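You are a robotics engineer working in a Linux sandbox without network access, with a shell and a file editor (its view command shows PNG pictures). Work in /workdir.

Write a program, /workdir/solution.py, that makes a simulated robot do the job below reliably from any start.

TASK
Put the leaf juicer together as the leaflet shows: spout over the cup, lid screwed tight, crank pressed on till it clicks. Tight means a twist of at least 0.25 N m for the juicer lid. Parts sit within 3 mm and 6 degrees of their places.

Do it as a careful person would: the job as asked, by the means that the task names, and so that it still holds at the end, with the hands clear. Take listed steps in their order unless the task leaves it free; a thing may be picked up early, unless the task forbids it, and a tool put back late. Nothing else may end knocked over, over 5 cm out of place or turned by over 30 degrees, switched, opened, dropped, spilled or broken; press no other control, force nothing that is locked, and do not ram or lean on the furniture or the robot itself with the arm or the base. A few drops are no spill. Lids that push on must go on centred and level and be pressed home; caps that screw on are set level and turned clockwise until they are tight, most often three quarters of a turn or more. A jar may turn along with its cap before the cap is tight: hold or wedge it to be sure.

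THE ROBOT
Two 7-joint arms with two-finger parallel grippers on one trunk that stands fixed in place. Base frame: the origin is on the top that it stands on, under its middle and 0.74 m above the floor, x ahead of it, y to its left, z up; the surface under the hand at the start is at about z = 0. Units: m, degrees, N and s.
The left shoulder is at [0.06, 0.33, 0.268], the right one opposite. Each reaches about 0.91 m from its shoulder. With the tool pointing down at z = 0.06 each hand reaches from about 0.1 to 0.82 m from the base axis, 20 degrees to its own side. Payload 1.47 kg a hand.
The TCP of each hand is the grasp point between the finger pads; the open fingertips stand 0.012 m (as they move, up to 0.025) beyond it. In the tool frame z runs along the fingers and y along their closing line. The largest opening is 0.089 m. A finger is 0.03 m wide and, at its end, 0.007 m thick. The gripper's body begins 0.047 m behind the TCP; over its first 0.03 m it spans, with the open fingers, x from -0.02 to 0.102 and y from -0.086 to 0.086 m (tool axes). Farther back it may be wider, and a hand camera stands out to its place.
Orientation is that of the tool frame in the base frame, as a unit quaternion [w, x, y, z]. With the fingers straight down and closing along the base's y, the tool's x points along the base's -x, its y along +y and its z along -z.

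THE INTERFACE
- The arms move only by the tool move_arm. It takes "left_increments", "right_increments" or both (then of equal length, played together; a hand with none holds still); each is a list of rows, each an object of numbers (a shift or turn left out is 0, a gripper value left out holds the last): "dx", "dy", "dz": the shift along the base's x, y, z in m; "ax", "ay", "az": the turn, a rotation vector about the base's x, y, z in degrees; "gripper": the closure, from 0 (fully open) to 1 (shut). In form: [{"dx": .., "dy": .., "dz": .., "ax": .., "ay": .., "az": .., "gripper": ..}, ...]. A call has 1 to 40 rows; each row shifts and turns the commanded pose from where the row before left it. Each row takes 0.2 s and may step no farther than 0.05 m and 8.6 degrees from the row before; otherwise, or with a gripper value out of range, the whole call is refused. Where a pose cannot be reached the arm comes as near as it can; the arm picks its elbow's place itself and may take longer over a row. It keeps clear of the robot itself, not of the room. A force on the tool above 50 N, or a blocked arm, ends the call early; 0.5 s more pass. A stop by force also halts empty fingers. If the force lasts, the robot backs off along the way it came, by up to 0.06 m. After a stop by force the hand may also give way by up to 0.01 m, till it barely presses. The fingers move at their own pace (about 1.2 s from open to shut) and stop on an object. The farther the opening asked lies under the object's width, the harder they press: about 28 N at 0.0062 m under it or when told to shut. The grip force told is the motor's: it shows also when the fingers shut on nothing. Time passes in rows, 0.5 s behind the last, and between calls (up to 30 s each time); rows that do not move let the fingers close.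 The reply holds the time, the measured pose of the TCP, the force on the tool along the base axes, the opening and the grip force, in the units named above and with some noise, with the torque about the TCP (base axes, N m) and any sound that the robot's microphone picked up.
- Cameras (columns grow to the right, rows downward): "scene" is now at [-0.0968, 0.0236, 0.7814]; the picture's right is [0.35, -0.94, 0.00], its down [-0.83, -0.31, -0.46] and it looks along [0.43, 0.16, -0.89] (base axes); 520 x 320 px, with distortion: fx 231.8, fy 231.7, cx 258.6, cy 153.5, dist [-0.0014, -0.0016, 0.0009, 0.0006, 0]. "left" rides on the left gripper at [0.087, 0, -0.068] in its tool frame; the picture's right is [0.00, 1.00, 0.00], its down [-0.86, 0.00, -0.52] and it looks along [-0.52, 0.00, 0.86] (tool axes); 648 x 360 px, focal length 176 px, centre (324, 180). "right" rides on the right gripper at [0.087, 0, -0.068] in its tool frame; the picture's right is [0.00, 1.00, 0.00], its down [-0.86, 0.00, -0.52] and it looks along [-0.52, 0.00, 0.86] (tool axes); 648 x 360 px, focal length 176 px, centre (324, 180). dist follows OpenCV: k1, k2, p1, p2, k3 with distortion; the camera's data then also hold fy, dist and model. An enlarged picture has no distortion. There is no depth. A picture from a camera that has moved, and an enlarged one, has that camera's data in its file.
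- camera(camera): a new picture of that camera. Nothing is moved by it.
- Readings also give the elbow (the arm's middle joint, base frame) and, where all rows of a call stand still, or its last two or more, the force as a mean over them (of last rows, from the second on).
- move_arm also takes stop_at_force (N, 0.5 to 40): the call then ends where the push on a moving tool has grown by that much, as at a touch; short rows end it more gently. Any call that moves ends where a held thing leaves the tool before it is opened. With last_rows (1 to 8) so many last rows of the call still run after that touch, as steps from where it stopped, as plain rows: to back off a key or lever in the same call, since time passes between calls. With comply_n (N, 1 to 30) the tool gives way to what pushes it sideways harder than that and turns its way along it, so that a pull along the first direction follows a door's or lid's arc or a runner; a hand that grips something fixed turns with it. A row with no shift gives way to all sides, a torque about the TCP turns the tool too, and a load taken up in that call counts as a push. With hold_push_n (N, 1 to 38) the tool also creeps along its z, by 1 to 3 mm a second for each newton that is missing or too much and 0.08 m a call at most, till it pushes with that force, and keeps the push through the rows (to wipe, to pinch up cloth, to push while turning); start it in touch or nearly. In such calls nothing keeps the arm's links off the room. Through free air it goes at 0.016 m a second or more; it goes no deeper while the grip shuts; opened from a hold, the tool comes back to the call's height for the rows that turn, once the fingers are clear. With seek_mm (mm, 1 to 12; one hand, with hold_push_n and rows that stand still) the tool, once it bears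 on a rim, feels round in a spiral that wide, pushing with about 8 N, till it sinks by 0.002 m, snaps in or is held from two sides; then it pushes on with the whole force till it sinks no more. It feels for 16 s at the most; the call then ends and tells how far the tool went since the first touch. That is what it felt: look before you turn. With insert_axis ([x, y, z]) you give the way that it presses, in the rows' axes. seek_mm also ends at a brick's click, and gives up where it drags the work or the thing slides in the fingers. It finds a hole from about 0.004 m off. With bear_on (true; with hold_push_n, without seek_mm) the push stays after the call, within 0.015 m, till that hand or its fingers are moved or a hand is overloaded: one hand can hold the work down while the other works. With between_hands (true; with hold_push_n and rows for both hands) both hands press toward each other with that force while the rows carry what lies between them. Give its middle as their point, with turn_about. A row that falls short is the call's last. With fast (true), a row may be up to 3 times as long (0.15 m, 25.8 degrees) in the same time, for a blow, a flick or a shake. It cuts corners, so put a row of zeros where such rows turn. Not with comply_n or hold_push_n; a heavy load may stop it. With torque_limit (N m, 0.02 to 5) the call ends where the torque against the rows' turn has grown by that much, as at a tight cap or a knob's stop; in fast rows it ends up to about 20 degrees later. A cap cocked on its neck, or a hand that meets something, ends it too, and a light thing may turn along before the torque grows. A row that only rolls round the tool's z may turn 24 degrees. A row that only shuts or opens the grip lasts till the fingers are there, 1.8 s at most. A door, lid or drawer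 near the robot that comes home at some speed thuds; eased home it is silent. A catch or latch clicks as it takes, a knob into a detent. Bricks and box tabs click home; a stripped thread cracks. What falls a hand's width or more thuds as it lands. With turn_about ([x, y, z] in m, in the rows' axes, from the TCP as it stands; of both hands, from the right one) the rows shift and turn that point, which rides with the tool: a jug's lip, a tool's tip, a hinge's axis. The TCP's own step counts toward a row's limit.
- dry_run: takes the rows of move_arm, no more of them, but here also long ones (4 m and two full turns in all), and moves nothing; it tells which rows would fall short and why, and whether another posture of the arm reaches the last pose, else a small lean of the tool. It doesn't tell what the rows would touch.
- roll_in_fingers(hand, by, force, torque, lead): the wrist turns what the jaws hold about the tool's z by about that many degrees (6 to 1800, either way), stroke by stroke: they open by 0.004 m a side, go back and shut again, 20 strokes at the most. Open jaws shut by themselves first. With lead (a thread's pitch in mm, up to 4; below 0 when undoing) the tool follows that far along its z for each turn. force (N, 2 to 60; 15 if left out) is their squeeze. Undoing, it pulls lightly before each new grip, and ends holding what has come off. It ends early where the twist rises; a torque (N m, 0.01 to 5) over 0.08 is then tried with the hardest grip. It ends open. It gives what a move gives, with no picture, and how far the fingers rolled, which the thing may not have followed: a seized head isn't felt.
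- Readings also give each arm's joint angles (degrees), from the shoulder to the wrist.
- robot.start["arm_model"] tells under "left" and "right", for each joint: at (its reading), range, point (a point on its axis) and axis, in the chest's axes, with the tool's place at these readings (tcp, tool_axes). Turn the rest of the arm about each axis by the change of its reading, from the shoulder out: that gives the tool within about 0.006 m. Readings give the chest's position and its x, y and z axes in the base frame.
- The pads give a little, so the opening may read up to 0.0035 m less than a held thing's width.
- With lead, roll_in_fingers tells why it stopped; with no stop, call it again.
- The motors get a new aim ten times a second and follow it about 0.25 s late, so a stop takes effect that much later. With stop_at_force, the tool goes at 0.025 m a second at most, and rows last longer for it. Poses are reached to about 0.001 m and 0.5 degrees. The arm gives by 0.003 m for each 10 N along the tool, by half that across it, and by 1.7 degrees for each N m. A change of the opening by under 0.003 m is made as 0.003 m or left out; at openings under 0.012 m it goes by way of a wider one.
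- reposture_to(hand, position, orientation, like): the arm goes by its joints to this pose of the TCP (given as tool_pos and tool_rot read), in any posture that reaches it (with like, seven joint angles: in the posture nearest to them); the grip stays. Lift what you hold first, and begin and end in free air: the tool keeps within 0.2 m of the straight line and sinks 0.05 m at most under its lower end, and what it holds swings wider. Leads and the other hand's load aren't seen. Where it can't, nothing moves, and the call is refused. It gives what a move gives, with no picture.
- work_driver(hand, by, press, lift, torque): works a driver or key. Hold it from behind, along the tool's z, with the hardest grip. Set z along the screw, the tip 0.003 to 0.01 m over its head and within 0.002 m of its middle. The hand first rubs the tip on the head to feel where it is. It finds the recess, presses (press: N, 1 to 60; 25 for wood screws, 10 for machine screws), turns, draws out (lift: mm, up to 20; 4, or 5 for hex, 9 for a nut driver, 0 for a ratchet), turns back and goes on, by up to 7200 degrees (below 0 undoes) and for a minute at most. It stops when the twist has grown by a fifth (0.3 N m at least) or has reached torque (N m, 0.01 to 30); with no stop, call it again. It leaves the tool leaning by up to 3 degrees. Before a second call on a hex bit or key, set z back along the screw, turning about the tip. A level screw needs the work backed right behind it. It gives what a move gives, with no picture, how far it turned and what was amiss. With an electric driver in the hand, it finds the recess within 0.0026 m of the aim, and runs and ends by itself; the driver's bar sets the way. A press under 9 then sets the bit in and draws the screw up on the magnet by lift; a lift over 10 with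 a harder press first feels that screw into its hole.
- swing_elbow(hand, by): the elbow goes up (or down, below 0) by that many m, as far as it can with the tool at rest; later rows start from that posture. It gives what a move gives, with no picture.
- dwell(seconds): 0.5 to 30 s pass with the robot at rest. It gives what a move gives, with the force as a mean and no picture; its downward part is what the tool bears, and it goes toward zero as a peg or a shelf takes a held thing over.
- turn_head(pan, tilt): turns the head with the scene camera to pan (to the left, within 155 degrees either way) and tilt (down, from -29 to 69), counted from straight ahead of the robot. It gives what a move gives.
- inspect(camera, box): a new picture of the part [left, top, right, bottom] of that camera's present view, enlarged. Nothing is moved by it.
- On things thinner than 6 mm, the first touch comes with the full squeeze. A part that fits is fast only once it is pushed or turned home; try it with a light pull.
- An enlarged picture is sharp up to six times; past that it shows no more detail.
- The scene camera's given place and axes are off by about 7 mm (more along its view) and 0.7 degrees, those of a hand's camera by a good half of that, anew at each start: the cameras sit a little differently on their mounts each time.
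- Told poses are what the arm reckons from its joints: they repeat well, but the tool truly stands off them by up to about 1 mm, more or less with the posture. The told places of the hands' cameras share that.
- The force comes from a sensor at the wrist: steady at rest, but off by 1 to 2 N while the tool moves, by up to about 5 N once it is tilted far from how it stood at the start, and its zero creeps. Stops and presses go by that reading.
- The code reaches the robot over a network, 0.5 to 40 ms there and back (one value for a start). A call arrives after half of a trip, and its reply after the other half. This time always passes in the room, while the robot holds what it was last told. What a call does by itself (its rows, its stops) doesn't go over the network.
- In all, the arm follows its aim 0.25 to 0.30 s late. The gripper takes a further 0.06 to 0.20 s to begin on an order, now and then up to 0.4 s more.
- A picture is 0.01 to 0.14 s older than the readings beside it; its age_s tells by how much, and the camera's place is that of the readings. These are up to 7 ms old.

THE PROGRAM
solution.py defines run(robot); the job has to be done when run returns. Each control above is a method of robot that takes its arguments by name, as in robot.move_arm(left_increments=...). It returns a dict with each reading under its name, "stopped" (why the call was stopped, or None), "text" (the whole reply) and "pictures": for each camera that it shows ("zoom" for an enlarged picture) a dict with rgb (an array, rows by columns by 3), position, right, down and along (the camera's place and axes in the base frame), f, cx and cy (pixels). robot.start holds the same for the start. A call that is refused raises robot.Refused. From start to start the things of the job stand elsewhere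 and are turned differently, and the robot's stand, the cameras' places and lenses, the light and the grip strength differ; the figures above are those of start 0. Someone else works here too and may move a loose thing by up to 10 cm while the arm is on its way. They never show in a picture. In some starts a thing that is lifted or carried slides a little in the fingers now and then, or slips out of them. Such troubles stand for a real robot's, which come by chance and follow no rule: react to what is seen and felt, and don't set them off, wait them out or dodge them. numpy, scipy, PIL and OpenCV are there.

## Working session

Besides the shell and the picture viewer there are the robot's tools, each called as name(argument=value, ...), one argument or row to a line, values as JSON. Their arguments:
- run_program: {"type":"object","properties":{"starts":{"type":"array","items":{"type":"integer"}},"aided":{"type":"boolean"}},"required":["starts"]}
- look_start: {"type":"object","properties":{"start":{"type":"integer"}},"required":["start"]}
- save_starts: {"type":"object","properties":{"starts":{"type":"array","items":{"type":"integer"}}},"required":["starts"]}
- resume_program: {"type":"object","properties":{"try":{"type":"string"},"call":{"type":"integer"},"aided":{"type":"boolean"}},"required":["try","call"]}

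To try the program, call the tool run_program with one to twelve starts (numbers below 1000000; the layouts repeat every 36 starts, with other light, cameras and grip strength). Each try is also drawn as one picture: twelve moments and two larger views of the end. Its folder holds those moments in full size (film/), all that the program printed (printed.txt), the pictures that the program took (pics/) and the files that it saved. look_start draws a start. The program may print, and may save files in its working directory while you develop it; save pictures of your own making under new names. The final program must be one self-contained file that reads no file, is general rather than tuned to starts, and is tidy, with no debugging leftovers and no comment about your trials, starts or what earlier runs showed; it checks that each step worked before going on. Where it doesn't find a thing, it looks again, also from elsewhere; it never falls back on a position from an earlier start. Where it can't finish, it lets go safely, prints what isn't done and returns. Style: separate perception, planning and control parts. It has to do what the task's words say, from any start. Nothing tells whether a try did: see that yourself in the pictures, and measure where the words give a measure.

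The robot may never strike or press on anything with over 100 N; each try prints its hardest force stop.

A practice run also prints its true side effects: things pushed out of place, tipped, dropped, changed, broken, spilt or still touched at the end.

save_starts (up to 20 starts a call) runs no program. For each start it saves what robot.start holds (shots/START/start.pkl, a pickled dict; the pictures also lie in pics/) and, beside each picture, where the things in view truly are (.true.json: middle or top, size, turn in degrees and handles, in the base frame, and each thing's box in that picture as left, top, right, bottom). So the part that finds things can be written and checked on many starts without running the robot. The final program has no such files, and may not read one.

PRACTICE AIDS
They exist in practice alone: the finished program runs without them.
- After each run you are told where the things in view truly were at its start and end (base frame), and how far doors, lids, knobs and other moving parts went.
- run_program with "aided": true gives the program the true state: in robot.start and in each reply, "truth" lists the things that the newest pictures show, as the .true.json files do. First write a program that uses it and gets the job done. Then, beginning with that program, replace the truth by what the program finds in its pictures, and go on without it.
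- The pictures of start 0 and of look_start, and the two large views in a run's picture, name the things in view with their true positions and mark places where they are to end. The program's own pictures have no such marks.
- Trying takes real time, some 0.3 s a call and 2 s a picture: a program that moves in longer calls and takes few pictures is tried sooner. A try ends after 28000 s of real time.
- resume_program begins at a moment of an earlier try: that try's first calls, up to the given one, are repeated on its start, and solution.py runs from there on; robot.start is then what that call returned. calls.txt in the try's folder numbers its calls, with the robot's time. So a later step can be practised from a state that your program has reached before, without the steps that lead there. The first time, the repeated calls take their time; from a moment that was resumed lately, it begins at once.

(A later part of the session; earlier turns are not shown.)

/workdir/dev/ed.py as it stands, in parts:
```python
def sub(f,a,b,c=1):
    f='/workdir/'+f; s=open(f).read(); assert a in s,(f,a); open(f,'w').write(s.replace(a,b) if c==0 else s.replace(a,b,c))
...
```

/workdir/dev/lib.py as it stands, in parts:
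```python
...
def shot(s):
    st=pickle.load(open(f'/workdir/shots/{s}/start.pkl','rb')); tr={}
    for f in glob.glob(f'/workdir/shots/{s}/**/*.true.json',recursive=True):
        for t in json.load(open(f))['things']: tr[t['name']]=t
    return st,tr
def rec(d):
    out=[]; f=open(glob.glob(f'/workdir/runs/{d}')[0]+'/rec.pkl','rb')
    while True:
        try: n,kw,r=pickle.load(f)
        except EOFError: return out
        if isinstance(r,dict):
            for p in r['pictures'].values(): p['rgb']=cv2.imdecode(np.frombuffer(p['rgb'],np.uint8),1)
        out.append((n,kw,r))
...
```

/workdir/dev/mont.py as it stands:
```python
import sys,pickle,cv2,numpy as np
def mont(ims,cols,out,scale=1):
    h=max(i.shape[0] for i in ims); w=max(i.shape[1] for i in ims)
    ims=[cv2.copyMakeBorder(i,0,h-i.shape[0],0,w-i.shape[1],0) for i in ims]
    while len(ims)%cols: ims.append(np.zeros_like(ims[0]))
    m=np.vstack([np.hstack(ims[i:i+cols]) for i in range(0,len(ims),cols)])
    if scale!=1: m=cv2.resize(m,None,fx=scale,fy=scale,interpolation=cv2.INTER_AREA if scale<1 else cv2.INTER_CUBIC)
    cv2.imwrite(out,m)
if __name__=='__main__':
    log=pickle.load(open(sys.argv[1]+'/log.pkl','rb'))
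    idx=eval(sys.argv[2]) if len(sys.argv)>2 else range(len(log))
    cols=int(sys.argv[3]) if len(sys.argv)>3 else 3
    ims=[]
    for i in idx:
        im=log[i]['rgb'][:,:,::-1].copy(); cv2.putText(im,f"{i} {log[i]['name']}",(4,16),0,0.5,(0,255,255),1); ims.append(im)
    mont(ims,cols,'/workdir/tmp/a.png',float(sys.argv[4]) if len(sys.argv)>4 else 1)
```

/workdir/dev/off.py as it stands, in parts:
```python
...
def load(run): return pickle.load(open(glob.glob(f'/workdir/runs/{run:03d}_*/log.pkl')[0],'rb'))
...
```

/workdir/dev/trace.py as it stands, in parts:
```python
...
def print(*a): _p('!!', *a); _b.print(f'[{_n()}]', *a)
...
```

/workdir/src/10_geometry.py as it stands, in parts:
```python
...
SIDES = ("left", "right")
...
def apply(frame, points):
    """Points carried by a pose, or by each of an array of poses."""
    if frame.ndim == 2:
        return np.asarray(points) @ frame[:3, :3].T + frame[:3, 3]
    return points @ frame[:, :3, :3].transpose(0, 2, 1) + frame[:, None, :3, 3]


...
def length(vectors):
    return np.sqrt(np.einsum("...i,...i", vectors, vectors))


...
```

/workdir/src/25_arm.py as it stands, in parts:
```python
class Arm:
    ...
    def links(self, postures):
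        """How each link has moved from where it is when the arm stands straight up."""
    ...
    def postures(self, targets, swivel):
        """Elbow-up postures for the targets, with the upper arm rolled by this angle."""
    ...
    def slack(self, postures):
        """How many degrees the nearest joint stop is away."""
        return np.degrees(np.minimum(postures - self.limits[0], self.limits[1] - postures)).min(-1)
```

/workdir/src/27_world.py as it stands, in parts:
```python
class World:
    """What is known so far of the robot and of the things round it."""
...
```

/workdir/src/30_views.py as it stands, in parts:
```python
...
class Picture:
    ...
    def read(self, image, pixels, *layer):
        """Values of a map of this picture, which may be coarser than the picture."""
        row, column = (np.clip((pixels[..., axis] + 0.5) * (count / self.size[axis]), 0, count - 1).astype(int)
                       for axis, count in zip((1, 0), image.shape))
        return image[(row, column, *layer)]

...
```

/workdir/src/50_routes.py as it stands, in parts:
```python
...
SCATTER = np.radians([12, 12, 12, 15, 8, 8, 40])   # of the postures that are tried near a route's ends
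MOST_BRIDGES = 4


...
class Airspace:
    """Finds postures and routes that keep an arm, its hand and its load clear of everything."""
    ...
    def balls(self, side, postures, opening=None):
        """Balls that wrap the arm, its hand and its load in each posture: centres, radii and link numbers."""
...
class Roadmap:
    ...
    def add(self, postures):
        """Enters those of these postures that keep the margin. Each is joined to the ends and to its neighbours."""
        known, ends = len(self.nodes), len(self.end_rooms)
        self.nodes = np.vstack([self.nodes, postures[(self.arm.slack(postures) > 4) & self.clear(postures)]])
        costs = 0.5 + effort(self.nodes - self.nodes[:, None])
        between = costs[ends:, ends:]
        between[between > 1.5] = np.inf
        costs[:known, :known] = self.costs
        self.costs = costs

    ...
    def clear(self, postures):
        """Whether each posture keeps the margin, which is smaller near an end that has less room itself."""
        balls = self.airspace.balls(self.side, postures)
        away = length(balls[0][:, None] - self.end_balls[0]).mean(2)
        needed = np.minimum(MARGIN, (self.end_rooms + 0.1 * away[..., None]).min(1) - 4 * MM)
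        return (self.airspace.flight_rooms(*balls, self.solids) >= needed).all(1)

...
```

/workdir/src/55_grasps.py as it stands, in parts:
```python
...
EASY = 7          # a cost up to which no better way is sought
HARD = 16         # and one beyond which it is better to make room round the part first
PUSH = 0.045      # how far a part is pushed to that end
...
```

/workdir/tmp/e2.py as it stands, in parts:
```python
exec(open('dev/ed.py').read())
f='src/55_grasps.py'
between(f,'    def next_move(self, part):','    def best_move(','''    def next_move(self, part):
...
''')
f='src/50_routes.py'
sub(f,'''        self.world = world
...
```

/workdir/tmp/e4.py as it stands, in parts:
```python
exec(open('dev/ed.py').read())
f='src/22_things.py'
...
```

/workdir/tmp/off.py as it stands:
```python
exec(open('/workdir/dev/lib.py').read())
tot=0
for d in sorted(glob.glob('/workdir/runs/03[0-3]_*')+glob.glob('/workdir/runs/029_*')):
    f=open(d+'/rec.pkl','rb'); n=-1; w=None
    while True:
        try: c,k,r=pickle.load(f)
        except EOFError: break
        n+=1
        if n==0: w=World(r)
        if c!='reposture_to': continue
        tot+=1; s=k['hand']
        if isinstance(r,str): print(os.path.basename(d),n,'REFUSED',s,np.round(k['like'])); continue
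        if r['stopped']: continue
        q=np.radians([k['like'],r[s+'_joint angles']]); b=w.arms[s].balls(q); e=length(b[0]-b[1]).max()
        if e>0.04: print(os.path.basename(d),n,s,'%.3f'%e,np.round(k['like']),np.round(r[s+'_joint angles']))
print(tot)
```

```bash
cd /workdir; timeout 500 python3 tmp/off.py 2>&1 | cut -c1-300 | tail -30; cat dev/lib.py | cut -c1-200 | head -60
```

```text
031_start40 125 REFUSED left [65. 46.  0. 53. -0. 80. 20.]
033_start58 189 right 0.380 [ 39. -87.  -6. 129.  -9.  91. 159.] [-45. -72. -12. 125.  38. 112.  97.]
033_start58 205 REFUSED left [  76.    5.    0.  116.  -11.   36. -156.]
033_start58 437 left 0.181 [ 67.   6.   0. 134.  10. -50. -96.] [  98.   -9.  -33.  122. -167.   25.   73.]
033_start58 438 left 0.181 [ 67.  24.   0. 135.   7. -69. -93.] [  80.    2.  -15.  133. -173.   45.   85.]
033_start59 214 left 0.381 [ 29. -87. -12. 115. -13.  72.  32.] [-61. -52. -26. 109.  64. 110. -27.]
033_start59 215 REFUSED right [ 57.  49.  35.  58. -26.  80.  41.]
033_start61 39 left 0.061 [  58.  -70.  -32.  114.  -35.  114. -126.] [  46.  -63.  -32.  115.  -29.  107. -134.]
2424
import os; os.environ["OPENBLAS_NUM_THREADS"]="1"
import sys,pickle,glob,json,os,time
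for _f in sorted(glob.glob('/workdir/src/*.py')): exec(compile(open(_f).read(),_f,'exec'))
sys.path.insert(0,'/workdir/dev')
from mont import mont
np.set_printoptions(precision=2,suppress=True,linewidth=170)
def shot(s):
    st=pickle.load(open(f'/workdir/shots/{s}/start.pkl','rb')); tr={}
    for f in glob.glob(f'/workdir/shots/{s}/**/*.true.json',recursive=True):
        for t in json.load(open(f))['things']: tr[t['name']]=t
    return st,tr
def rec(d):
    out=[]; f=open(glob.glob(f'/workdir/runs/{d}')[0]+'/rec.pkl','rb')
    while True:
        try: n,kw,r=pickle.load(f)
        except EOFError: return out
        if isinstance(r,dict):
            for p in r['pictures'].values(): p['rgb']=cv2.imdecode(np.frombuffer(p['rgb'],np.uint8),1)
        out.append((n,kw,r))
def toolpose(st,h): return pose(st[h+'_tool_pos'],Rotation.from_quat(st[h+'_tool_rot'],scalar_first=True).as_matrix())
def campose(p): return pose(p['position'],Rotation.from_matrix(np.column_stack([p['right'],p['down'],p['along']])).as_matrix())
def overlay(v,items,scale=2,crop=None,sp=4,hide=True):
    im=cv2.resize(v.picture.rgb.astype(np.uint8)[:,:,::-1],None,fx=scale,fy=scale,interpolation=cv2.INTER_CUBIC); al=[]
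    for sh,fr in items:
        P,T=sh.visible_edges(apply(inverse(fr),v.eye),sp*v.pixel_size(fr[:3,3])); P=apply(fr,P)
        uv=(v.project(P)+0.5)*scale-0.5; al.append(uv)
        ok=v.picture.shows(uv/scale)
        if hide: ok&=range_to(v.screens,v.eye,unit(P-v.eye))>np.linalg.norm(P-v.eye,axis=1)
        for u in uv[ok]: cv2.circle(im,(int(u[0]*16),int(u[1]*16)),12,(255,255,0),-1,cv2.LINE_AA,4)
    if crop:
        uv=np.vstack(al); lo=np.maximum(uv.min(0)-crop,0).astype(int); hi=(uv.max(0)+crop).astype(int); im=im[lo[1]:hi[1],lo[0]:hi[0]]
    return im
NAMES={'juice cup':cup,'foam sieve':sieve,'spouted bowl':bowl,'strainer basket':basket,'seal ring':ring,'juicer auger':auger,'juicer lid':lid,'juicer crank':crank,'juicer leaflet':leaflet}
CEN={cup:(0,0,26),sieve:(0,0,12),bowl:(16,0,35),basket:(0,0,30.5),ring:(0,0,5),auger:(0,0,52.5),lid:(0,0,21.5),crank:(32.5,0,21)}
def truepose(t):
    th=NAMES[t['name']]
    if th is leaflet: return flat_pose(*t['centre'][:2],0,t['yaw'])@shift(0,-0.09,0)@turn(X_AXIS,-27.8)
    return flat_pose(*t['centre'],t['yaw'])@turn(X_AXIS,t['tilt'])@pose(-np.array(CEN[th])*MM)
cv2.setNumThreads(1)

THINGS={t.name:t for t in (leaflet,base,*PARTS)}
class Fake:
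    class Refused(Exception): pass
    def __init__(s,R,n=1): s.R=R; s.n=n; s.start=R[0][2]; s.stop=None
    def __getattr__(s,name):
        def call(**kw):
            if s.stop is not None and s.n>=s.stop: raise StopIteration
            if name=='dwell' and s.R[s.n][0]!='dwell': return s.last
            c,k,r=s.R[s.n]; assert c==name,(s.n,c,name); s.n+=1
            if isinstance(r,str): raise s.Refused(r)
            return r
        return call
def job_at(R,n):
    """The job as it stood when call n was made; its next call gives that call's reply."""
    f=Fake(R,n); j=Job(f); w=j.world; st=R[n][2]['state']
    f.last=next(R[i][2] for i in range(n-1,-1,-1) if isinstance(R[i][2],dict) and 'left_tool_pos' in R[i][2]); w.read(f.last)
    w.table=st['table']; w.places.update({THINGS[k]:F for k,F in st['places'].items()}); w.fitted+=[THINGS[k] for k in st['fitted']]
    w.loads.update({h:(THINGS[k],F) for h,(k,F) in st['loads'].items()}); j.eyes.head=st['head']
    w.ways.update({THINGS[k]:v for k,v in st.get('ways',{}).items()})
    w.trails.update({THINGS[k]:v for k,v in st.get('trails',{}).items()})
```

```bash
cd /workdir; cat > tmp/j2.py <<'E'
exec(open('/workdir/dev/lib.py').read())
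st,_=shot(0); w=World(st); a=Airspace(w)
for s in SIDES:
    print(np.degrees(w.arms[s].limits))
    q=np.degrees(a.perches[s]); print(np.unique(np.round(q[:,[1,3,5]]),axis=0))
allq=[]
for d in sorted(glob.glob('/workdir/runs/03[0-3]_*')):
    f=open(d+'/rec.pkl','rb')
    while True:
        try: c,k,r=pickle.load(f)
        except EOFError: break
        if c!='reposture_to' or isinstance(r,str) or r['stopped']: continue
        s=k['hand']; q=np.radians([k['like'],r[s+'_joint angles']]); b=w.arms[s].balls(q); e=length(b[0]-b[1]).max()
        L=w.arms[s].links(q)[0,5]; wr=apply(L,w.arms[s].points[5])
        allq.append([*k['like'],e,np.linalg.norm((wr-w.arms[s].shoulder)[:2])])
A=np.array(allq); print(len(A))
print(A[A[:,1]<-45][np.argsort(A[A[:,1]<-45][:,1])])
print(A[A[:,5]<-20])
E
timeout 500 python3 tmp/j2.py 2>&1 | cut -c1-200 | tail -90
```

```text
[[-175. -116. -175.   -3. -175.  -95. -175.]
 [ 175.  118.  175.  181.  175.  178.  175.]]
[[-52. 135.  97.]
 [-34. 126.  88.]
 [ -7. 103.  84.]
 [ 23.  64.  92.]]
[[-175. -116. -175.   -3. -175.  -95. -175.]
 [ 175.  118.  175.  181.  175.  178.  175.]]
[[-52. 135.  97.]
 [-34. 126.  88.]
 [ -7. 103.  84.]
 [ 23.  64.  92.]]
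2050
[[  38.79  -87.04   -5.79 ...  159.06    0.38    0.12]
 [  29.23  -86.53  -11.79 ...   32.08    0.38    0.21]
 [  23.52  -73.07    0.   ...   -6.83    0.      0.06]
 ...
 [   6.91  -45.32    1.6  ...   32.87    0.      0.18]
 [ 123.09  -45.25    1.15 ... -105.75    0.01    0.18]
 [ -20.71  -45.13    1.12 ...   95.76    0.      0.18]]
[[  41.95    5.81  -11.13  121.16    8.99  -25.96  -98.34    0.01    0.4 ]
 [  55.02   21.18    0.47  116.86    7.37  -29.82  -78.86    0.      0.44]
 [  59.23   26.28   -1.01  117.72    9.99  -59.79  -85.95    0.      0.44]
 [  63.04   26.82   -0.98  123.01    8.29  -62.77  -89.11    0.      0.42]
 [  66.85   27.36   -0.95  128.31    6.58  -65.76  -92.27    0.      0.39]
 [  62.31   18.64  -11.92  145.96    7.03  -70.97  -83.31    0.      0.31]
 [  55.15    7.    -17.85  130.93    9.94  -65.04 -102.82    0.      0.37]
 [  53.11    0.13  -11.82  132.24   22.85  -74.06  -88.2     0.01    0.36]
 [  46.48  -11.63  -13.42  122.68   16.58  -67.61  -73.72    0.      0.34]
 [  67.19    5.52    0.12  133.98    9.56  -49.9   -96.22    0.18    0.36]
 [  66.54   23.58    0.    135.26    7.    -68.98  -92.53    0.18    0.36]]
```

```bash
cd /workdir; sed -i 's/^print(A\[A\[:,1\]<-45\].*/np.set_printoptions(threshold=100000); B=A[A[:,1]<-56]; print(B[np.argsort(B[:,1])])/; /A\[:,5\]<-20/d; /limits/d; /perches/d; /^for s in SIDES/d' tmp/j2.py; timeout 500 python3 tmp/j2.py 2>&1 | cut -c1-200 | tail -60
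```

```text
2050
[[  38.79  -87.04   -5.79  129.48   -9.48   90.65  159.06    0.38    0.12]
 [  29.23  -86.53  -11.79  114.97  -13.25   71.9    32.08    0.38    0.21]
 [  23.52  -73.07    0.    155.11    0.     97.97   -6.83    0.      0.06]
 [  23.68  -72.15    0.    152.96    0.     99.19  -65.99    0.      0.06]
 [  58.28  -69.73  -31.52  114.08  -35.12  113.79 -125.62    0.06    0.23]
 [  32.63  -69.13  -35.    150.75  -13.45  110.4    50.35    0.01    0.17]
 [  31.87  -68.49  -35.    150.56  -13.58  110.25   49.36    0.02    0.17]
 [  23.87  -66.91    0.    143.13    0.    103.79  -35.5     0.      0.07]
 [  95.69  -65.9   -35.    155.86  -23.4   110.3     7.76    0.03    0.17]
 [ -13.91  -65.67   -4.52  152.01   -2.94   91.85   -2.18    0.      0.09]
 [ 104.21  -64.93  -35.    160.51  -31.71   81.27   33.05    0.02    0.16]
 [ 135.63  -64.23    6.49  167.69  -22.41   76.45  -56.83    0.01    0.11]
 [  29.88  -63.95    0.    161.38   -0.     82.57  119.78    0.      0.11]
 [  38.4   -63.36    0.    159.38    0.01   83.98   98.49    0.01    0.11]
 [  29.75  -62.6     0.    155.7    -0.     86.9    44.89    0.01    0.11]
 [  29.73  -61.77    0.    152.22   -0.     89.55   45.74    0.      0.11]
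 [  29.75  -61.66    0.    152.19   -0.     89.48   44.89    0.01    0.11]
 [  68.72  -61.35   -1.68  121.3     6.8    99.38   40.63    0.01    0.03]
 [  54.29  -60.72    2.3   128.49    6.16  104.72 -141.01    0.      0.06]
 [  27.56  -60.43    0.15  145.56   -0.06   94.92  -46.52    0.      0.11]
 [  87.19  -60.27  -28.09  158.55  -25.02   79.44    8.96    0.02    0.16]
 [  -9.56  -60.08   -0.75  149.37    9.45   92.27 -115.09    0.01    0.11]
 [  70.03  -58.5   -35.    156.77  -50.01   93.3   -52.49    0.02    0.18]
 [  92.16  -58.45  -35.47  149.35  -11.86   99.76   45.91    0.03    0.19]
 [ -13.04  -58.03   -0.18  151.45    2.56   91.8   -53.66    0.      0.13]
 [  -8.5   -57.84   -0.37  153.84   12.21   94.83 -129.24    0.01    0.13]
 [  74.29  -57.74  -24.07  156.21  -21.45   79.58  -12.07    0.01    0.16]
 [  15.66  -57.26    0.    150.69   -0.     86.59  119.94    0.      0.13]
 [  15.97  -56.79    0.    148.63    0.     88.15   60.86    0.      0.13]
 [  15.8   -56.79    0.    150.51   -0.     86.29  120.82    0.      0.13]
 [  15.98  -56.75    0.    148.53    0.     88.21    0.87    0.      0.13]
 [  35.48  -56.7     1.01  156.61    0.11   80.09  110.8     0.      0.13]
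 [  24.2   -56.69    0.65  151.75    1.59   83.07  120.41    0.01    0.13]
 [  32.6   -56.6     1.3   153.      3.18   79.85  120.01    0.01    0.13]
 [  40.99  -56.51    1.95  154.25    4.77   76.64  119.6     0.01    0.13]
 [ 104.32  -56.43  -35.    155.48  -35.86  101.46  -15.21    0.02    0.19]
 [  49.39  -56.42    2.6   155.49    6.36   73.42  119.19    0.01    0.14]
 [  15.81  -56.29    0.    148.38   -0.     87.92    0.84    0.      0.13]
 [ -13.57  -56.12    0.    162.38   12.96   95.2    30.62    0.      0.14]]
```

```bash
cd /workdir; cp -r src backup/src_v6; cat > tmp/e.py <<'E'
exec(open('dev/ed.py').read())
sub('src/50_routes.py','MOST_BRIDGES = 4\n','MOST_LEAN = np.radians(65)   # of the upper arm backward; beyond it the robot picks postures of its own\nMOST_BRIDGES = 4\n')
sub('src/50_routes.py','''        self.nodes = np.vstack([self.nodes, postures[(self.arm.slack(postures) > 4) & self.clear(postures)]])
''','''        fit = (self.arm.slack(postures) > 4) & (postures[:, 1] > -MOST_LEAN) & self.clear(postures)
        self.nodes = np.vstack([self.nodes, postures[fit]])
''')
sub('src/55_grasps.py','HARD = 16 ','HARD = 20 ')
E
cat dev/ed.py; python3 tmp/e.py; grep -n "HARD" src/*.py | cut -c1-160; cat src/10_geometry.py | cut -c1-200
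```

```text
def sub(f,a,b,c=1):
    f='/workdir/'+f; s=open(f).read(); assert a in s,(f,a); open(f,'w').write(s.replace(a,b) if c==0 else s.replace(a,b,c))
def between(f,a,b,new):
    f='/workdir/'+f; s=open(f).read(); i=s.index(a); j=s.index(b,i) if b else len(s); open(f,'w').write(s[:i]+new+s[j:])
src/55_grasps.py:47:HARD = 20         # and one beyond which it is better to make room round the part first
src/55_grasps.py:70:        if best is None or best.cost > HARD:
src/55_grasps.py:138:        return [dataclasses.replace(move, cost=move.cost + HARD) for move in moves]
src/55_grasps.py:152:                move.cost += EASY + 5 * rolling + (onward.cost if onward else 2 * HARD + 20 * (merits.max() - merit))
"""Puts the leaf juicer together with two arms.

The parts of the program, in order: geometry, models of the things and of the robot, perception,
planning, control, and the job itself.
"""

import collections
import contextlib
import dataclasses
import functools
import itertools
import math
import re

import cv2
import numpy as np
from scipy.sparse.csgraph import dijkstra
from scipy.spatial.transform import Rotation

MM = 0.001
X_AXIS, Y_AXIS, Z_AXIS = np.eye(3)
SIDES = ("left", "right")


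class Trouble(Exception):
    """A step didn't work out."""

    weight = 1   # how much of the patience with a step it uses up


# ======================================================================================
# Geometry: poses are 4 x 4 matrices, lengths are metres, angles are degrees
# ======================================================================================

def pose(position=(0, 0, 0), rotation=None):
    result = np.eye(4)
    result[:3, 3] = position
    if rotation is not None:
        result[:3, :3] = rotation
    return result


def shift(x=0.0, y=0.0, z=0.0):
    return pose((x, y, z))


def turn(axis, angle):
    return pose(rotation=Rotation.from_rotvec(np.multiply(axis, angle), degrees=True).as_matrix())


def flat_pose(x, y, z=0.0, yaw=0.0):
    """A level pose, or an array of them if any argument is an array."""
    x, y, z, yaw = np.broadcast_arrays(x, y, z, np.radians(yaw))
    result = np.tile(np.eye(4), (*x.shape, 1, 1))
    result[..., :3, 3] = np.stack([x, y, z], -1)
    result[..., 0, 0] = result[..., 1, 1] = np.cos(yaw)
    result[..., 1, 0], result[..., 0, 1] = np.sin(yaw), -np.sin(yaw)
    return result


def inverse(frame):
    return pose(-frame[:3, :3].T @ frame[:3, 3], frame[:3, :3].T)


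def apply(frame, points):
    """Points carried by a pose, or by each of an array of poses."""
    if frame.ndim == 2:
        return np.asarray(points) @ frame[:3, :3].T + frame[:3, 3]
    return points @ frame[:, :3, :3].transpose(0, 2, 1) + frame[:, None, :3, 3]


def twist_pose(twist):
    """Pose of a small motion: three shifts, then a rotation vector in radians."""
    return pose(twist[:3], Rotation.from_rotvec(twist[3:]).as_matrix())


def twist_of(frame):
    return np.r_[frame[:3, 3], Rotation.from_matrix(frame[:3, :3]).as_rotvec()]


def yaw_of(frame):
    return np.degrees(np.arctan2(frame[..., 1, 0], frame[..., 0, 0]))


def tilt_of(frame):
    return np.degrees(np.arccos(np.clip(frame[..., 2, 2], -1, 1)))


def angle_between(first, second):
    return np.degrees(Rotation.from_matrix(first[:3, :3].T @ second[:3, :3]).magnitude())


def distance(first, second):
    return np.linalg.norm(first[:3, 3] - second[:3, 3])


def wrap(angle):
    return (angle + 180.0) % 360.0 - 180.0


def length(vectors):
    return np.sqrt(np.einsum("...i,...i", vectors, vectors))


def unit(vectors):
    return vectors / (length(vectors)[..., None] + 1e-12)


def gaps_between(points, centres, radii):
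    """How far each point lies outside each of these balls."""
    squared = length(points)[..., None] ** 2 - 2 * points @ np.swapaxes(centres, -1, -2) + length(centres)[..., None, :] ** 2
    return np.sqrt(abs(squared)) - radii


def grid(*axes):
    """All combinations of the values on these axes, one row each."""
    return np.stack(np.meshgrid(*axes, indexing="ij"), -1).reshape(-1, len(axes))


def in_batches(function, rows, size):
    """A function's results for many rows, worked out a few at a time to spare memory."""
    return np.concatenate([function(rows[first:first + size]) for first in range(0, len(rows), size)])


class Lathe:
    """A solid of revolution about a line along z, from its (radius, z) profile in mm.

    The profile runs up the outside first. Only the corners listed in `creases` show as edges.
    """

    def __init__(self, profile, paint=None, at=(0, 0), creases=None):
        self.profile, self.paint = np.array(profile, float) * MM, paint
        self.origin = np.array([*at, 0.0]) * MM
        chosen = range(len(profile)) if creases is None else creases
        self.circles = sorted({tuple(self.profile[i]) for i in chosen if self.profile[i, 0] > 0})

    def edges(self, eye, spacing):
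        """Points, tangents and outward nudges along the creases and the outline seen from eye."""
        found = []
        for radius, z in self.circles:
            phi = np.linspace(0, 2 * np.pi, int(2 * np.pi * radius / spacing) + 4, endpoint=False)
            radial = np.c_[np.cos(phi), np.sin(phi), 0 * phi]
            found.append((radius * radial + z * Z_AXIS, np.c_[-radial[:, 1], radial[:, 0], 0 * phi], 0 * radial))
        eye = eye - self.origin
        for (r0, z0), (r1, z1) in zip(self.profile, self.profile[1:]):
            if z1 - z0 < 2 * MM:
                continue
            cosine = (r0 + (r1 - r0) / (z1 - z0) * (eye[2] - z0)) / (np.hypot(*eye[:2]) + 1e-9)
            if abs(cosine) >= 1:
                continue
            count = int((z1 - z0) / spacing) + 1
            share = (np.arange(count)[:, None] + 0.5) / count
            for side in (-1, 1):
                phi = np.arctan2(eye[1], eye[0]) + side * np.arccos(cosine)
                radial = np.array([np.cos(phi), np.sin(phi), 0])
                foot, along = r0 * radial + z0 * Z_AXIS, (r1 - r0) * radial + (z1 - z0) * Z_AXIS
                found.append((foot + share * along, np.tile(unit(along), (count, 1)),
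                              np.tile(0.2 * MM * radial, (count, 1))))
        return [(points + self.origin, tangents, nudges) for points, tangents, nudges in found]

    def first_hit(self, starts, rays, beyond):
        """How far each unit ray runs until it meets the surface, farther than `beyond`."""
        starts = starts - self.origin
        nearest = np.full(len(rays), np.inf)
        aa = (rays[:, :2] ** 2).sum(1)
        ab = (rays[:, :2] * starts[:, :2]).sum(1)
        bb = (starts[:, :2] ** 2).sum(1)
        with np.errstate(divide="ignore", invalid="ignore"):
            for (r0, z0), (r1, z1) in zip(self.profile, self.profile[1:]):
                if abs(z1 - z0) < 1e-7:
                    t = (z0 - starts[:, 2]) / rays[:, 2]
                    squared = aa * t * t + 2 * ab * t + bb
                    hits = [(t, (squared >= min(r0, r1) ** 2) & (squared <= max(r0, r1) ** 2))]
                else:
                    slope = (r1 - r0) / (z1 - z0)
                    width, growth = r0 + slope * (starts[:, 2] - z0), slope * rays[:, 2]
                    a, b = aa - growth ** 2, ab - width * growth
                    root = np.sqrt(b * b - a * (bb - width ** 2))
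                    hits = [(t, abs(starts[:, 2] + t * rays[:, 2] - (z0 + z1) / 2) <= abs(z1 - z0) / 2)
                            for t in ((-b - root) / a, (-b + root) / a)]
                for t, inside in hits:
                    nearest = np.where(inside & (t > beyond) & (t < nearest), t, nearest)
        return nearest

    def gap(self, points):
        """How far points lie outside the cylinder round this solid; below zero inside it."""
        (_, low), (radius, high) = self.profile.min(0), self.profile.max(0)
        aside = length(points[:, :2] - self.origin[:2]) - radius
        above = abs(points[:, 2] - (low + high) / 2) - (high - low) / 2
        return np.hypot(np.maximum(aside, 0), np.maximum(above, 0)) + np.minimum(np.maximum(aside, above), 0)

    def skin(self, spacing):
        points = []
        for (r0, z0), (r1, z1) in zip(self.profile, self.profile[1:]):
            for share in np.linspace(0, 1, int(np.hypot(r1 - r0, z1 - z0) / spacing) + 2):
                radius, z = r0 + share * (r1 - r0), z0 + share * (z1 - z0)
                phi = np.linspace(0, 2 * np.pi, 4 * int(np.pi / 2 * radius / spacing + 1), endpoint=False)
                points.append(np.c_[radius * np.cos(phi), radius * np.sin(phi), z + 0 * phi])
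        return np.unique(np.round(np.vstack(points) + self.origin, 6), axis=0)


class Block:
    """A box from its x, y and z spans in mm. Its edges along the axes in `creases` show."""

    def __init__(self, x, y, z, paint=None, creases=""):
        self.low, self.high = np.sort(np.array([x, y, z], float)).T * MM
        self.paint, self.creases = paint, creases

    def edges(self, eye, spacing):
        lines = [[corner, np.where(np.arange(3) == axis, self.high, corner)]
                 for axis in map("xyz".index, self.creases)
                 for corner in grid(*zip(self.low, self.high)) if corner[axis] == self.low[axis]]
        return Lines(*np.divide(lines, MM)).edges(eye, spacing)

    def first_hit(self, starts, rays, beyond):
        with np.errstate(divide="ignore", invalid="ignore"):
            low, high = (self.low - starts) / rays, (self.high - starts) / rays
            enter, leave = np.minimum(low, high).max(1), np.maximum(low, high).min(1)
        return np.where((leave > enter) & (leave > beyond), np.maximum(enter, beyond), np.inf)

    def gap(self, points):
        outside = np.maximum(self.low - points, points - self.high)
        return length(np.maximum(outside, 0)) + np.minimum(np.maximum.reduce(list(outside.T)), 0)

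    def skin(self, spacing):
        points = grid(*[np.linspace(a, b, int((b - a) / spacing) + 2) for a, b in zip(self.low, self.high)])
        return points[((points == self.low) | (points == self.high)).any(1)]


class Balls:
    """Spheres, from their centres and radii in metres."""

    def __init__(self, centres, radii):
        self.centres, self.radii = centres, radii

    def first_hit(self, starts, rays, beyond):
        along = rays @ self.centres.T - (rays * starts).sum(1, keepdims=True)
        squared = (starts ** 2).sum(1, keepdims=True) - 2 * starts @ self.centres.T + (self.centres ** 2).sum(1)
        inside = along ** 2 - squared + self.radii ** 2
        return np.where((inside > 0) & (along > beyond), along - np.sqrt(abs(inside)), np.inf).min(1)

    def gap(self, points):
        return gaps_between(points, self.centres, self.radii).min(1)

    def skin(self, spacing):
        return np.vstack([self.centres + self.radii[:, None] * way for way in np.r_[np.eye(3), -np.eye(3)]])


class Lines:
    """Straight edges that belong to no solid of their own, as runs of corners in mm."""

    def __init__(self, *runs):
        self.ends = [(np.multiply(a, MM), np.multiply(b, MM)) for run in runs for a, b in zip(run, run[1:])]

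    def edges(self, eye, spacing):
        found = []
        for start, end in self.ends:
            count = int(np.linalg.norm(end - start) / spacing) + 1
            points = start + (np.arange(count)[:, None] + 0.5) / count * (end - start)
            found.append((points, np.tile(unit(end - start), (count, 1)), 0 * points))
        return found

    def skin(self, spacing):
        return np.vstack(self.ends)


class Shape:
    """Solids that move as one. A clear shape hides nothing, not even its own far edges."""

    def __init__(self, *solids, lines=None, clear=False):
        self.solids, self.clear = solids, clear
        self.drawn = solids + ((lines,) if lines else ())

    def first_hit(self, frame, starts, rays, beyond=0.0):
        """For each solid, how far the rays run until they meet it."""
        starts, rays = apply(inverse(frame), starts), rays @ frame[:3, :3]
        starts = np.broadcast_to(starts, rays.shape)
        return np.array([solid.first_hit(starts, rays, beyond) for solid in self.solids])

    def gap(self, frame, points):
        """How far points lie outside the placed shape; far off, it is somewhat less than that."""
        local = apply(inverse(frame), np.reshape(points, (-1, 3)))
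        gaps = length(local - self.middle) - self.radius
        near = gaps < 0.15
        if near.any():
            gaps[near] = functools.reduce(np.minimum, [solid.gap(local[near]) for solid in self.solids])
        return gaps.reshape(np.shape(points)[:-1])

    def visible_edges(self, eye, spacing):
        """Edge points and their tangents that the shape doesn't hide from an eye in its own frame."""
        pieces = [piece for solid in self.drawn for piece in solid.edges(eye, spacing)]
        points, tangents, nudges = map(np.vstack, zip(*pieces))
        if self.clear:
            return points, tangents
        starts = points + nudges
        seen = np.isinf(self.first_hit(np.eye(4), starts, unit(eye - starts), 0.3 * MM)).all(0)
        return points[seen], tangents[seen]

    def sketch(self, eye, count):
        """A small picture of the shape from an eye in its own frame.

        For each cell: a point, which is on the shape if that shows there, its paint, and how many cells away it shows.
        """
        across = unit(np.cross(self.middle - eye, [0.01, 0.02, 1]))
        upward = unit(np.cross(across, self.middle - eye))
        points = self.middle + grid(*[np.linspace(-1.25, 1.25, count) * self.radius] * 2) @ [across, upward]
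        rays = unit(points - eye)
        hits = self.first_hit(np.eye(4), eye, rays)
        met = np.isfinite(hits).any(0)
        points[met] = eye + rays[met] * hits.min(0)[met, None]
        away = cv2.distanceTransform((~met).reshape(count, count).astype(np.uint8), cv2.DIST_L2, 3).ravel()
        return points, np.array([solid.paint for solid in self.solids])[hits.argmin(0)], away

    def skin(self):
        return np.vstack([solid.skin(14 * MM) for solid in self.solids or self.drawn])

    def middle(self):
        return (self.skin.min(0) + self.skin.max(0)) / 2

    def radius(self):
        return np.linalg.norm(self.skin - self.middle, axis=1).max() * 1.03
```

```bash
cd /workdir; cat src/20_models.py src/22_things.py | cut -c1-200
```

```text
# ======================================================================================
# Models: the robot's body, the furniture and the juicer's parts (sizes in mm)
# ======================================================================================

WIDEST = 0.0888
TOOL_DOWN = turn(Y_AXIS, 180)
CAMERA_MOUNT = shift(0.087, 0, -0.068) @ turn(Y_AXIS, -31.13) @ turn(Z_AXIS, 90)
ARM_FOOT = Shape(Lathe([(0, 0), (64, 0), (64, 14), (0, 14)]), Lathe([(0, 14), (50, 14), (50, 320), (0, 320)]),
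                 Block((-105, 0), (-25, 25), (10, 60)))
ARM_KEEP_OUT = Shape(Lathe([(0, 0), (75, 0), (75, 125), (0, 125)]), Lathe([(0, 125), (67, 125), (67, 320), (0, 320)]),
                     Block((-105, 0), (-25, 25), (10, 60)))
MAST = Shape(Lathe([(0, 0), (50, 0), (50, 88), (0, 88)]), Block((-110, 73), (-26, 26), (88, 107)),
             Balls(np.linspace((0, 0, 0.11), (-0.14, 0, 0.66), 30), np.full(30, 0.02)))

# Rods that fill out the right arm when it stands straight up: link, both ends measured from the
# shoulder, radius. The left arm is its mirror image.
ARM_RODS = (
    (2, (0, 82, 0), (0, 82, 50), 52),
    (2, (0, 70, 80), (0, 0, 130), 50),
    (2, (0, 0, 130), (0, 0, 190), 48),
    (3, (0, 0, 190), (52, -20, 293), 50),
    (4, (52, 55, 293), (-25, 50, 380), 48),
    (4, (-25, 30, 400), (-25, 0, 450), 46),
    (5, (-25, 0, 450), (-25, 0, 540), 44),
    (5, (-25, 30, 570), (-25, 50, 636), 40),
    (6, (-25, -15, 636), (-101, 0, 636), 42),
    (6, (-101, 0, 610), (-101, 0, 690), 42),
    (7, (-101, 0, 715), (-101, 0, 730), 47),
)


def fingertip(opening):
    """How far the fingertips stand beyond the tool's centre point at this opening."""
    return np.sqrt(0.055 ** 2 - (opening / 2 - 0.0089) ** 2) - 0.03004


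@functools.cache
def gripper(opening_mm):
    """The hand with its camera, in the tool's frame."""
    half, tip = opening_mm / 2, fingertip(opening_mm * MM) / MM
    fingers = [Block((-width, width), (side * inner, side * outer), span) for side in (1, -1)
               for width, inner, outer, span in ((16, half, half + 7, (tip - 41, tip)),
                                                 (9.5, half + 7, half + 14, (tip - 42, tip - 9)),
                                                 (16, half + 3, half + 22, (tip - 62, tip - 36)),
                                                 (8, half + 15, 60 + 0.64 * half, (-88, tip - 52)))]
    return Shape(*fingers, Block((-28, 28), (-53, 53), (-100, -46)), Block((-38, 38), (-50, 50), (-150, -100)),
                 Block((-59, -30), (-17, 17), (-119, -82)), Block((35, 80), (-6, 6), (-126, -85)),
                 Block((74, 111), (-15, 15), (-99, -63)))


def hand_balls(opening):
    """Centres and radii of balls that wrap the hand, in the tool's frame."""
    half, tip = opening / MM / 2, fingertip(opening) / MM
    pairs = [(0, half + 6, tip - 15, 22), (0, half + 14, tip - 46, 26), (0, 0.64 * half + 36, -62, 30), (0, 22, -80, 42)]
    balls = np.array([(x, side * y, z, radius) for x, y, z, radius in pairs for side in (1, -1)]
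                     + [(0, 0, -125, 54), (92, 0, -81, 29), (58, 0, -105, 26), (-44, 0, -100, 26)]) * MM
    return balls[:, :3], balls[:, 3]


def finger_outline(opening):
    """The fingers' edges that the hand's own camera sees against the background."""
    tip, runs = fingertip(opening) / MM, []
    for side in (1, -1):
        for run in ([(16.7, 7.05, -4), (16.7, 7.05, -9)], [(9.4, 13.75, -16), (9.4, 13.75, -34)],
                    [(13, 3.5, 1.3), (13, 6.5, 1.3)], [(9, 0, -2.2), (-9, 0, -2.2)],
                    [(-13.9, 0.15, -7), (-13.9, 0.15, -34)]):
            runs.append([(x, side * (opening / MM / 2 + y), tip + z) for x, y, z in run])
    return Shape(lines=Lines(*runs), clear=True)


def square(half, z):
    return [(half, half, z), (-half, half, z), (-half, -half, z), (half, -half, z), (half, half, z)]


BASE = Shape(
    Block((-60, 116), (-50, 50), (2.2, 9), "pine", "xy"), Block((-57, 113), (-47, 47), (0, 12), "pine"),
    Block((-27, 27), (-27, 27), (12, 78), "pine"),
    *[Block(x, y, (78, 90), "pine") for side in ((19, 27), (-19, -27)) for x, y in ((side, (-27, 27)), ((-27, 27), side))],
    Lathe([(30.8, 12), (30.8, 15.6), (27.05, 15.6), (27.05, 12)], "pine", at=(66.7, 0)),
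    *[Lathe([(4.5, 12), (2.9, 14.8), (0, 14.8)], "steel", at=(x, y), creases=[1]) for x in (-48, 104) for y in (-38, 38)],
    lines=Lines(square(27, 90), square(19, 90), square(19, 78), square(27, 12),
                *[[(x, y, 12), (x, y, 90)] for x in (-27, 27) for y in (-27, 27)]))
CUP = Shape(Lathe([(0, 0), (26, 0), (26, 52), (24.2, 52), (24.6, 2.4), (0, 2.4)], "glass"), clear=True)
SIEVE = Shape(Lathe([(0, 0), (20.2, 0), (22.2, 2.8), (22.2, 3.2), (0, 3.2)], "steel", creases=[1, 2]),
              Lathe([(22.2, 3.2), (22.2, 14), (26.75, 14), (26.75, 24), (23.6, 24), (19.5, 20), (19.5, 3.2)], "orange",
                    creases=range(1, 7)))
BOWL_BODY = Shape(Lathe([(0, 13.5), (26, 13.5), (26, 70), (23.75, 70), (22.5, 68.7), (22.5, 18.4), (0, 18.4)], "white"),
                  Block((-17.85, 17.85), (-17.85, 17.85), (0, 13.5), "white", "xyz"))
SPOUT = Shape(Block((24, 58.2), (-7, 7), (14.5, 16.5), "white"),
              *[Block((24, 58.2), y, (14.5, 25.7), "white", "xy") for y in ((5.2, 7), (-5.2, -7))])
BOWL = Shape(*BOWL_BODY.solids, *SPOUT.solids)
BASKET = Shape(Lathe([(0, 0), (19.8, 0), (21.8, 2), (21.8, 50.5), (21.8, 61), (20.25, 61)], "steel"),
               Lathe([(20.25, 61), (19, 59.7), (19, 2.7), (0, 2.7)], "dim", creases=[1, 2]))
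RING = Shape(Lathe([(26, 0), (26, 9.8), (22.75, 9.8), (22.75, 0), (26, 0)], "red"))
AUGER = Shape(Lathe([(0, 0), (15, 0), (17.6, 2.1), (17.6, 50), (13.6, 50), (13.6, 55.4), (0, 55.4)], "brown",
                    creases=[1, 2, 5]),
              Lathe([(6, 55.4), (6, 103.1), (4.2, 105), (0, 105)], "steel"))
LID = Shape(Lathe([(26.7, 22.5), (26.7, 0), (30.2, 0), (30.2, 25.5), (7, 25.5), (7, 22.5), (26.7, 22.5)], "lime"),
            Lathe([(9.2, 25.5), (9.2, 42.8), (7.4, 42.8), (7.4, 25.5)], "lime", at=(-19.2, 0), creases=[0, 1, 2]))
CRANK = Shape(Lathe([(6.6, 15), (6.6, 0), (11, 0), (11, 19), (9.5, 20.6), (0, 20.6)], "steel", creases=[1, 2, 3, 4]),
              Block((8, 57), (-7.4, 7.4), (0.2, 5.8), "steel", "x"),
              Lathe([(0, 0), (11, 0), (11, 7.3), (0, 7.3)], "steel", at=(65, 0)),
              Lathe([(8.2, 7.3), (11, 12.9), (11, 39.2), (8, 42.2), (0, 42.2)], "black", at=(65, 0)))

# The table's frame lies in the middle of its top, with y toward the wall behind it.
TABLE_HALF = np.array([0.70, 0.43])
TABLE = Shape(lines=Lines([(700, 430, 0), (-700, 430, 0), (-700, -430, 0), (700, -430, 0), (700, 430, 0)]), clear=True)
SURROUNDINGS = Shape(*[Block(x, y, (-1, 0)) for far in (9000, -9000)
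                       for x, y in (((np.sign(far) * 700, far), (-far, far)), ((-far, far), (np.sign(far) * 430, far)))])
WALLS = Shape(Block((-1500, 1500), (430, 900), (-100, 1500)), Block((980, 1500), (-1500, 900), (-100, 1500)))
LEAFLET = Shape(Block((-210, 210), (0, 3), (0, 300), "paper", "xz"), Block((75, 195), (-1, 0), (12, 85), "pine", "xz"),
                Block((-195, -115), (-1, 0), (200, 240), "pine"),
                Block((-210, 210), (3, 165), (90, 140)), Block((-210, 210), (3, 90), (45, 225)))


@dataclasses.dataclass(frozen=True)
class Grip:
    """A way to hold a part, in mm and degrees."""

    width: float
    point: tuple           # where the fingers aim, in the part's frame
    pitch: float = 0       # angle of the fingers to the part's -z
    roll: float = 0        # turn of the hand about the fingers
    past: float = 0        # how far the fingertips go beyond the point
    aside: float = 0       # how far the hand stands off the point along its closing line
    corner: float = 0      # and along its x, so that slanting fingers hold with their lower corners
    spare: float = 16      # how much wider the fingers come on
    bearings: tuple = tuple(range(0, 360, 15))

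    @property
    def coming(self):
        return self.width + self.spare

    @property
    def leaving(self):
        return self.width + min(self.spare, 12)

    def hold(self, bearing):
        """The tool's pose in the part's frame."""
        return (pose(np.multiply(self.point, MM)) @ turn(Z_AXIS, bearing) @ turn(Y_AXIS, self.pitch) @ TOOL_DOWN
                @ turn(Z_AXIS, self.roll) @ pose(np.multiply((self.corner, self.aside, self.past), MM))
                @ shift(z=-fingertip(self.width * MM)))


UPRIGHT = (0, 25, -25)
ALL_ROUND = (*UPRIGHT, 45, -45, 65, -65, 90, -90, 115, -115, 135, -135, 155, -155, 180)


def grips(width, point, pitches=ALL_ROUND, past=0, **options):
    """Ways to take a round part across. The more they come from the side, the farther they go past its axis."""
    return tuple(Grip(width, point, pitch, past=past * abs(math.sin(math.radians(pitch))), **options) for pitch in pitches)


def end_grips(width, point, **options):
    """Ways to take a lying part by its two ends."""
    return tuple(Grip(width, point, 90, roll, **options) for roll in (90, -90))


@dataclasses.dataclass(eq=False, repr=False)
class Thing:
    name: str
    shape: Shape
    rests: tuple = ((0, 0),)   # tilt and roll of each way it can lie on the table
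    usual: int = 1             # how many of the first rests are usual ones
    plain: bool = False        # whether it looks the same all round its z
    keyed: bool = False        # whether it fits only when turned like the base
    grips: tuple = ()          # those from which it can be fitted
    other_grips: tuple = ()    # those that only serve to put it elsewhere or to turn it over
    seat: tuple = (0, 0)       # x and z in the base's frame at which it comes to rest when put in
    guides: tuple = ()         # the things that it slides over or into, with the z at which it meets each

    def rest_poses(self):
        tipped = [turn(X_AXIS, tilt) @ turn(Z_AXIS, roll) for tilt, roll in self.rests]
        return [shift(z=-apply(frame, self.shape.skin)[:, 2].min()) @ frame for frame in tipped]

    def rests_at(self, frame):
        """Whether this pose is one in which it lies freely on the table."""
        return any((abs(frame[2] - rest[2]) < (0.01, 0.01, 0.01, MM)).all() for rest in self.rest_poses)

    def askew_by(self, frame):
        """The least angle between this pose and one in which it lies freely on the table."""
        rests = np.array(self.rest_poses)
        if self.plain:
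            return abs(tilt_of(rests) - tilt_of(frame)).min()
        return np.degrees(np.arccos(min(1, (rests[:, 2, :3] @ frame[2, :3]).max())))

    @property
    def seat_pose(self):
        return shift(self.seat[0] * MM, 0, self.seat[1] * MM)


ANY_WAY_UP = ((0, 0), (90, 0), (180, 0))
leaflet = Thing("leaflet", LEAFLET, rests=((-27.8, 0),))
base = Thing("base", BASE)
cup = Thing("cup", CUP, ANY_WAY_UP, plain=True, seat=(66.7, 12), guides=((base, 15.6),),
            grips=grips(52, (0, 0, 30), UPRIGHT),
            other_grips=grips(52, (0, 0, 28), past=8) + end_grips(52, (0, 0, 26), past=6))
sieve = Thing("sieve", SIEVE, ANY_WAY_UP, plain=True, seat=(66.7, 50), guides=((base, 64),),
              grips=grips(53.5, (0, 0, 15), UPRIGHT),
              other_grips=grips(53.5, (0, 0, 15), (45, -45, 90, -90), past=6) + grips(44.4, (0, 0, 11), ALL_ROUND[-5:]))
bowl = Thing("bowl", BOWL, ((0, 0), (90, -20), (90, 90), (90, 200), (180, 0)), keyed=True, seat=(0, 78), guides=((base, 90),),
             grips=grips(52, (0, 0, 46), UPRIGHT, bearings=tuple(range(90, 271, 15))),
             other_grips=grips(52, (0, 0, 49), past=7) + grips(52, (0, 0, 34), ALL_ROUND[-7:], past=7))
basket = Thing("basket", BASKET, ANY_WAY_UP, plain=True, seat=(0, 97), guides=((bowl, 148),),
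               grips=(Grip(43.6, (0, 0, 52)), *grips(43.6, (0, 0, 48), UPRIGHT[1:])),
               other_grips=grips(43.6, (0, 0, 31), past=8) + end_grips(61, (0, 0, 30.5), past=4))
ring = Thing("seal ring", RING, plain=True, seat=(0, 148), guides=((basket, 158),),
             grips=tuple(Grip(8.5, (0, 0, 5.5), aside=aside, spare=10.5) for aside in (21.5, -21.5)),
             other_grips=tuple(Grip(8.5, (0, 0, 2.5), pitch, aside=aside, corner=math.copysign(15, pitch), spare=10.5)
                               for pitch in (45, 25, -25) for aside in (21.5, -21.5)))
auger = Thing("auger", AUGER, ((0, 0), (90, 0)), plain=True, seat=(0, 99.5), guides=((basket, 158),),
              grips=grips(12, (0, 0, 76), UPRIGHT),
              other_grips=grips(12, (0, 0, 80), ALL_ROUND[3:], past=5) + grips(35.2, (0, 0, 30), past=5))
lid = Thing("lid", LID, ((0, 0), (157, -90), (90, 90)), seat=(0, 144), guides=((auger, 205), (ring, 158), (bowl, 148)),
            grips=(Grip(60.4, (0, 0, 9)),), other_grips=grips(60.4, (0, 0, 12), past=6) + grips(18.4, (-19.2, 0, 30), UPRIGHT[:1]))
crank = Thing("crank", CRANK, ((90, 0), (-90, 0), (0, 0)), usual=2, keyed=True, seat=(0, 191.5), guides=((auger, 205),),
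              grips=(Grip(22, (0, 0, 4), bearings=(0, 180)),),
              other_grips=grips(22, (65, 0, 28), past=3) + end_grips(20.6, (0, 0, 10.3), past=2)
              + end_grips(42.2, (65, 0, 21.1), past=2))
HUB_PRESS = Grip(0, (0, 0, 20.6), past=-4, spare=0)
SHUT_FINGERS = Grip(0, (0, 0, 0), spare=0)
PARTS = (cup, sieve, bowl, basket, ring, auger, lid, crank)
SEARCH_ORDER = (lid, sieve, ring, auger, bowl, cup, basket, crank)   # those that could pass for others come last
```

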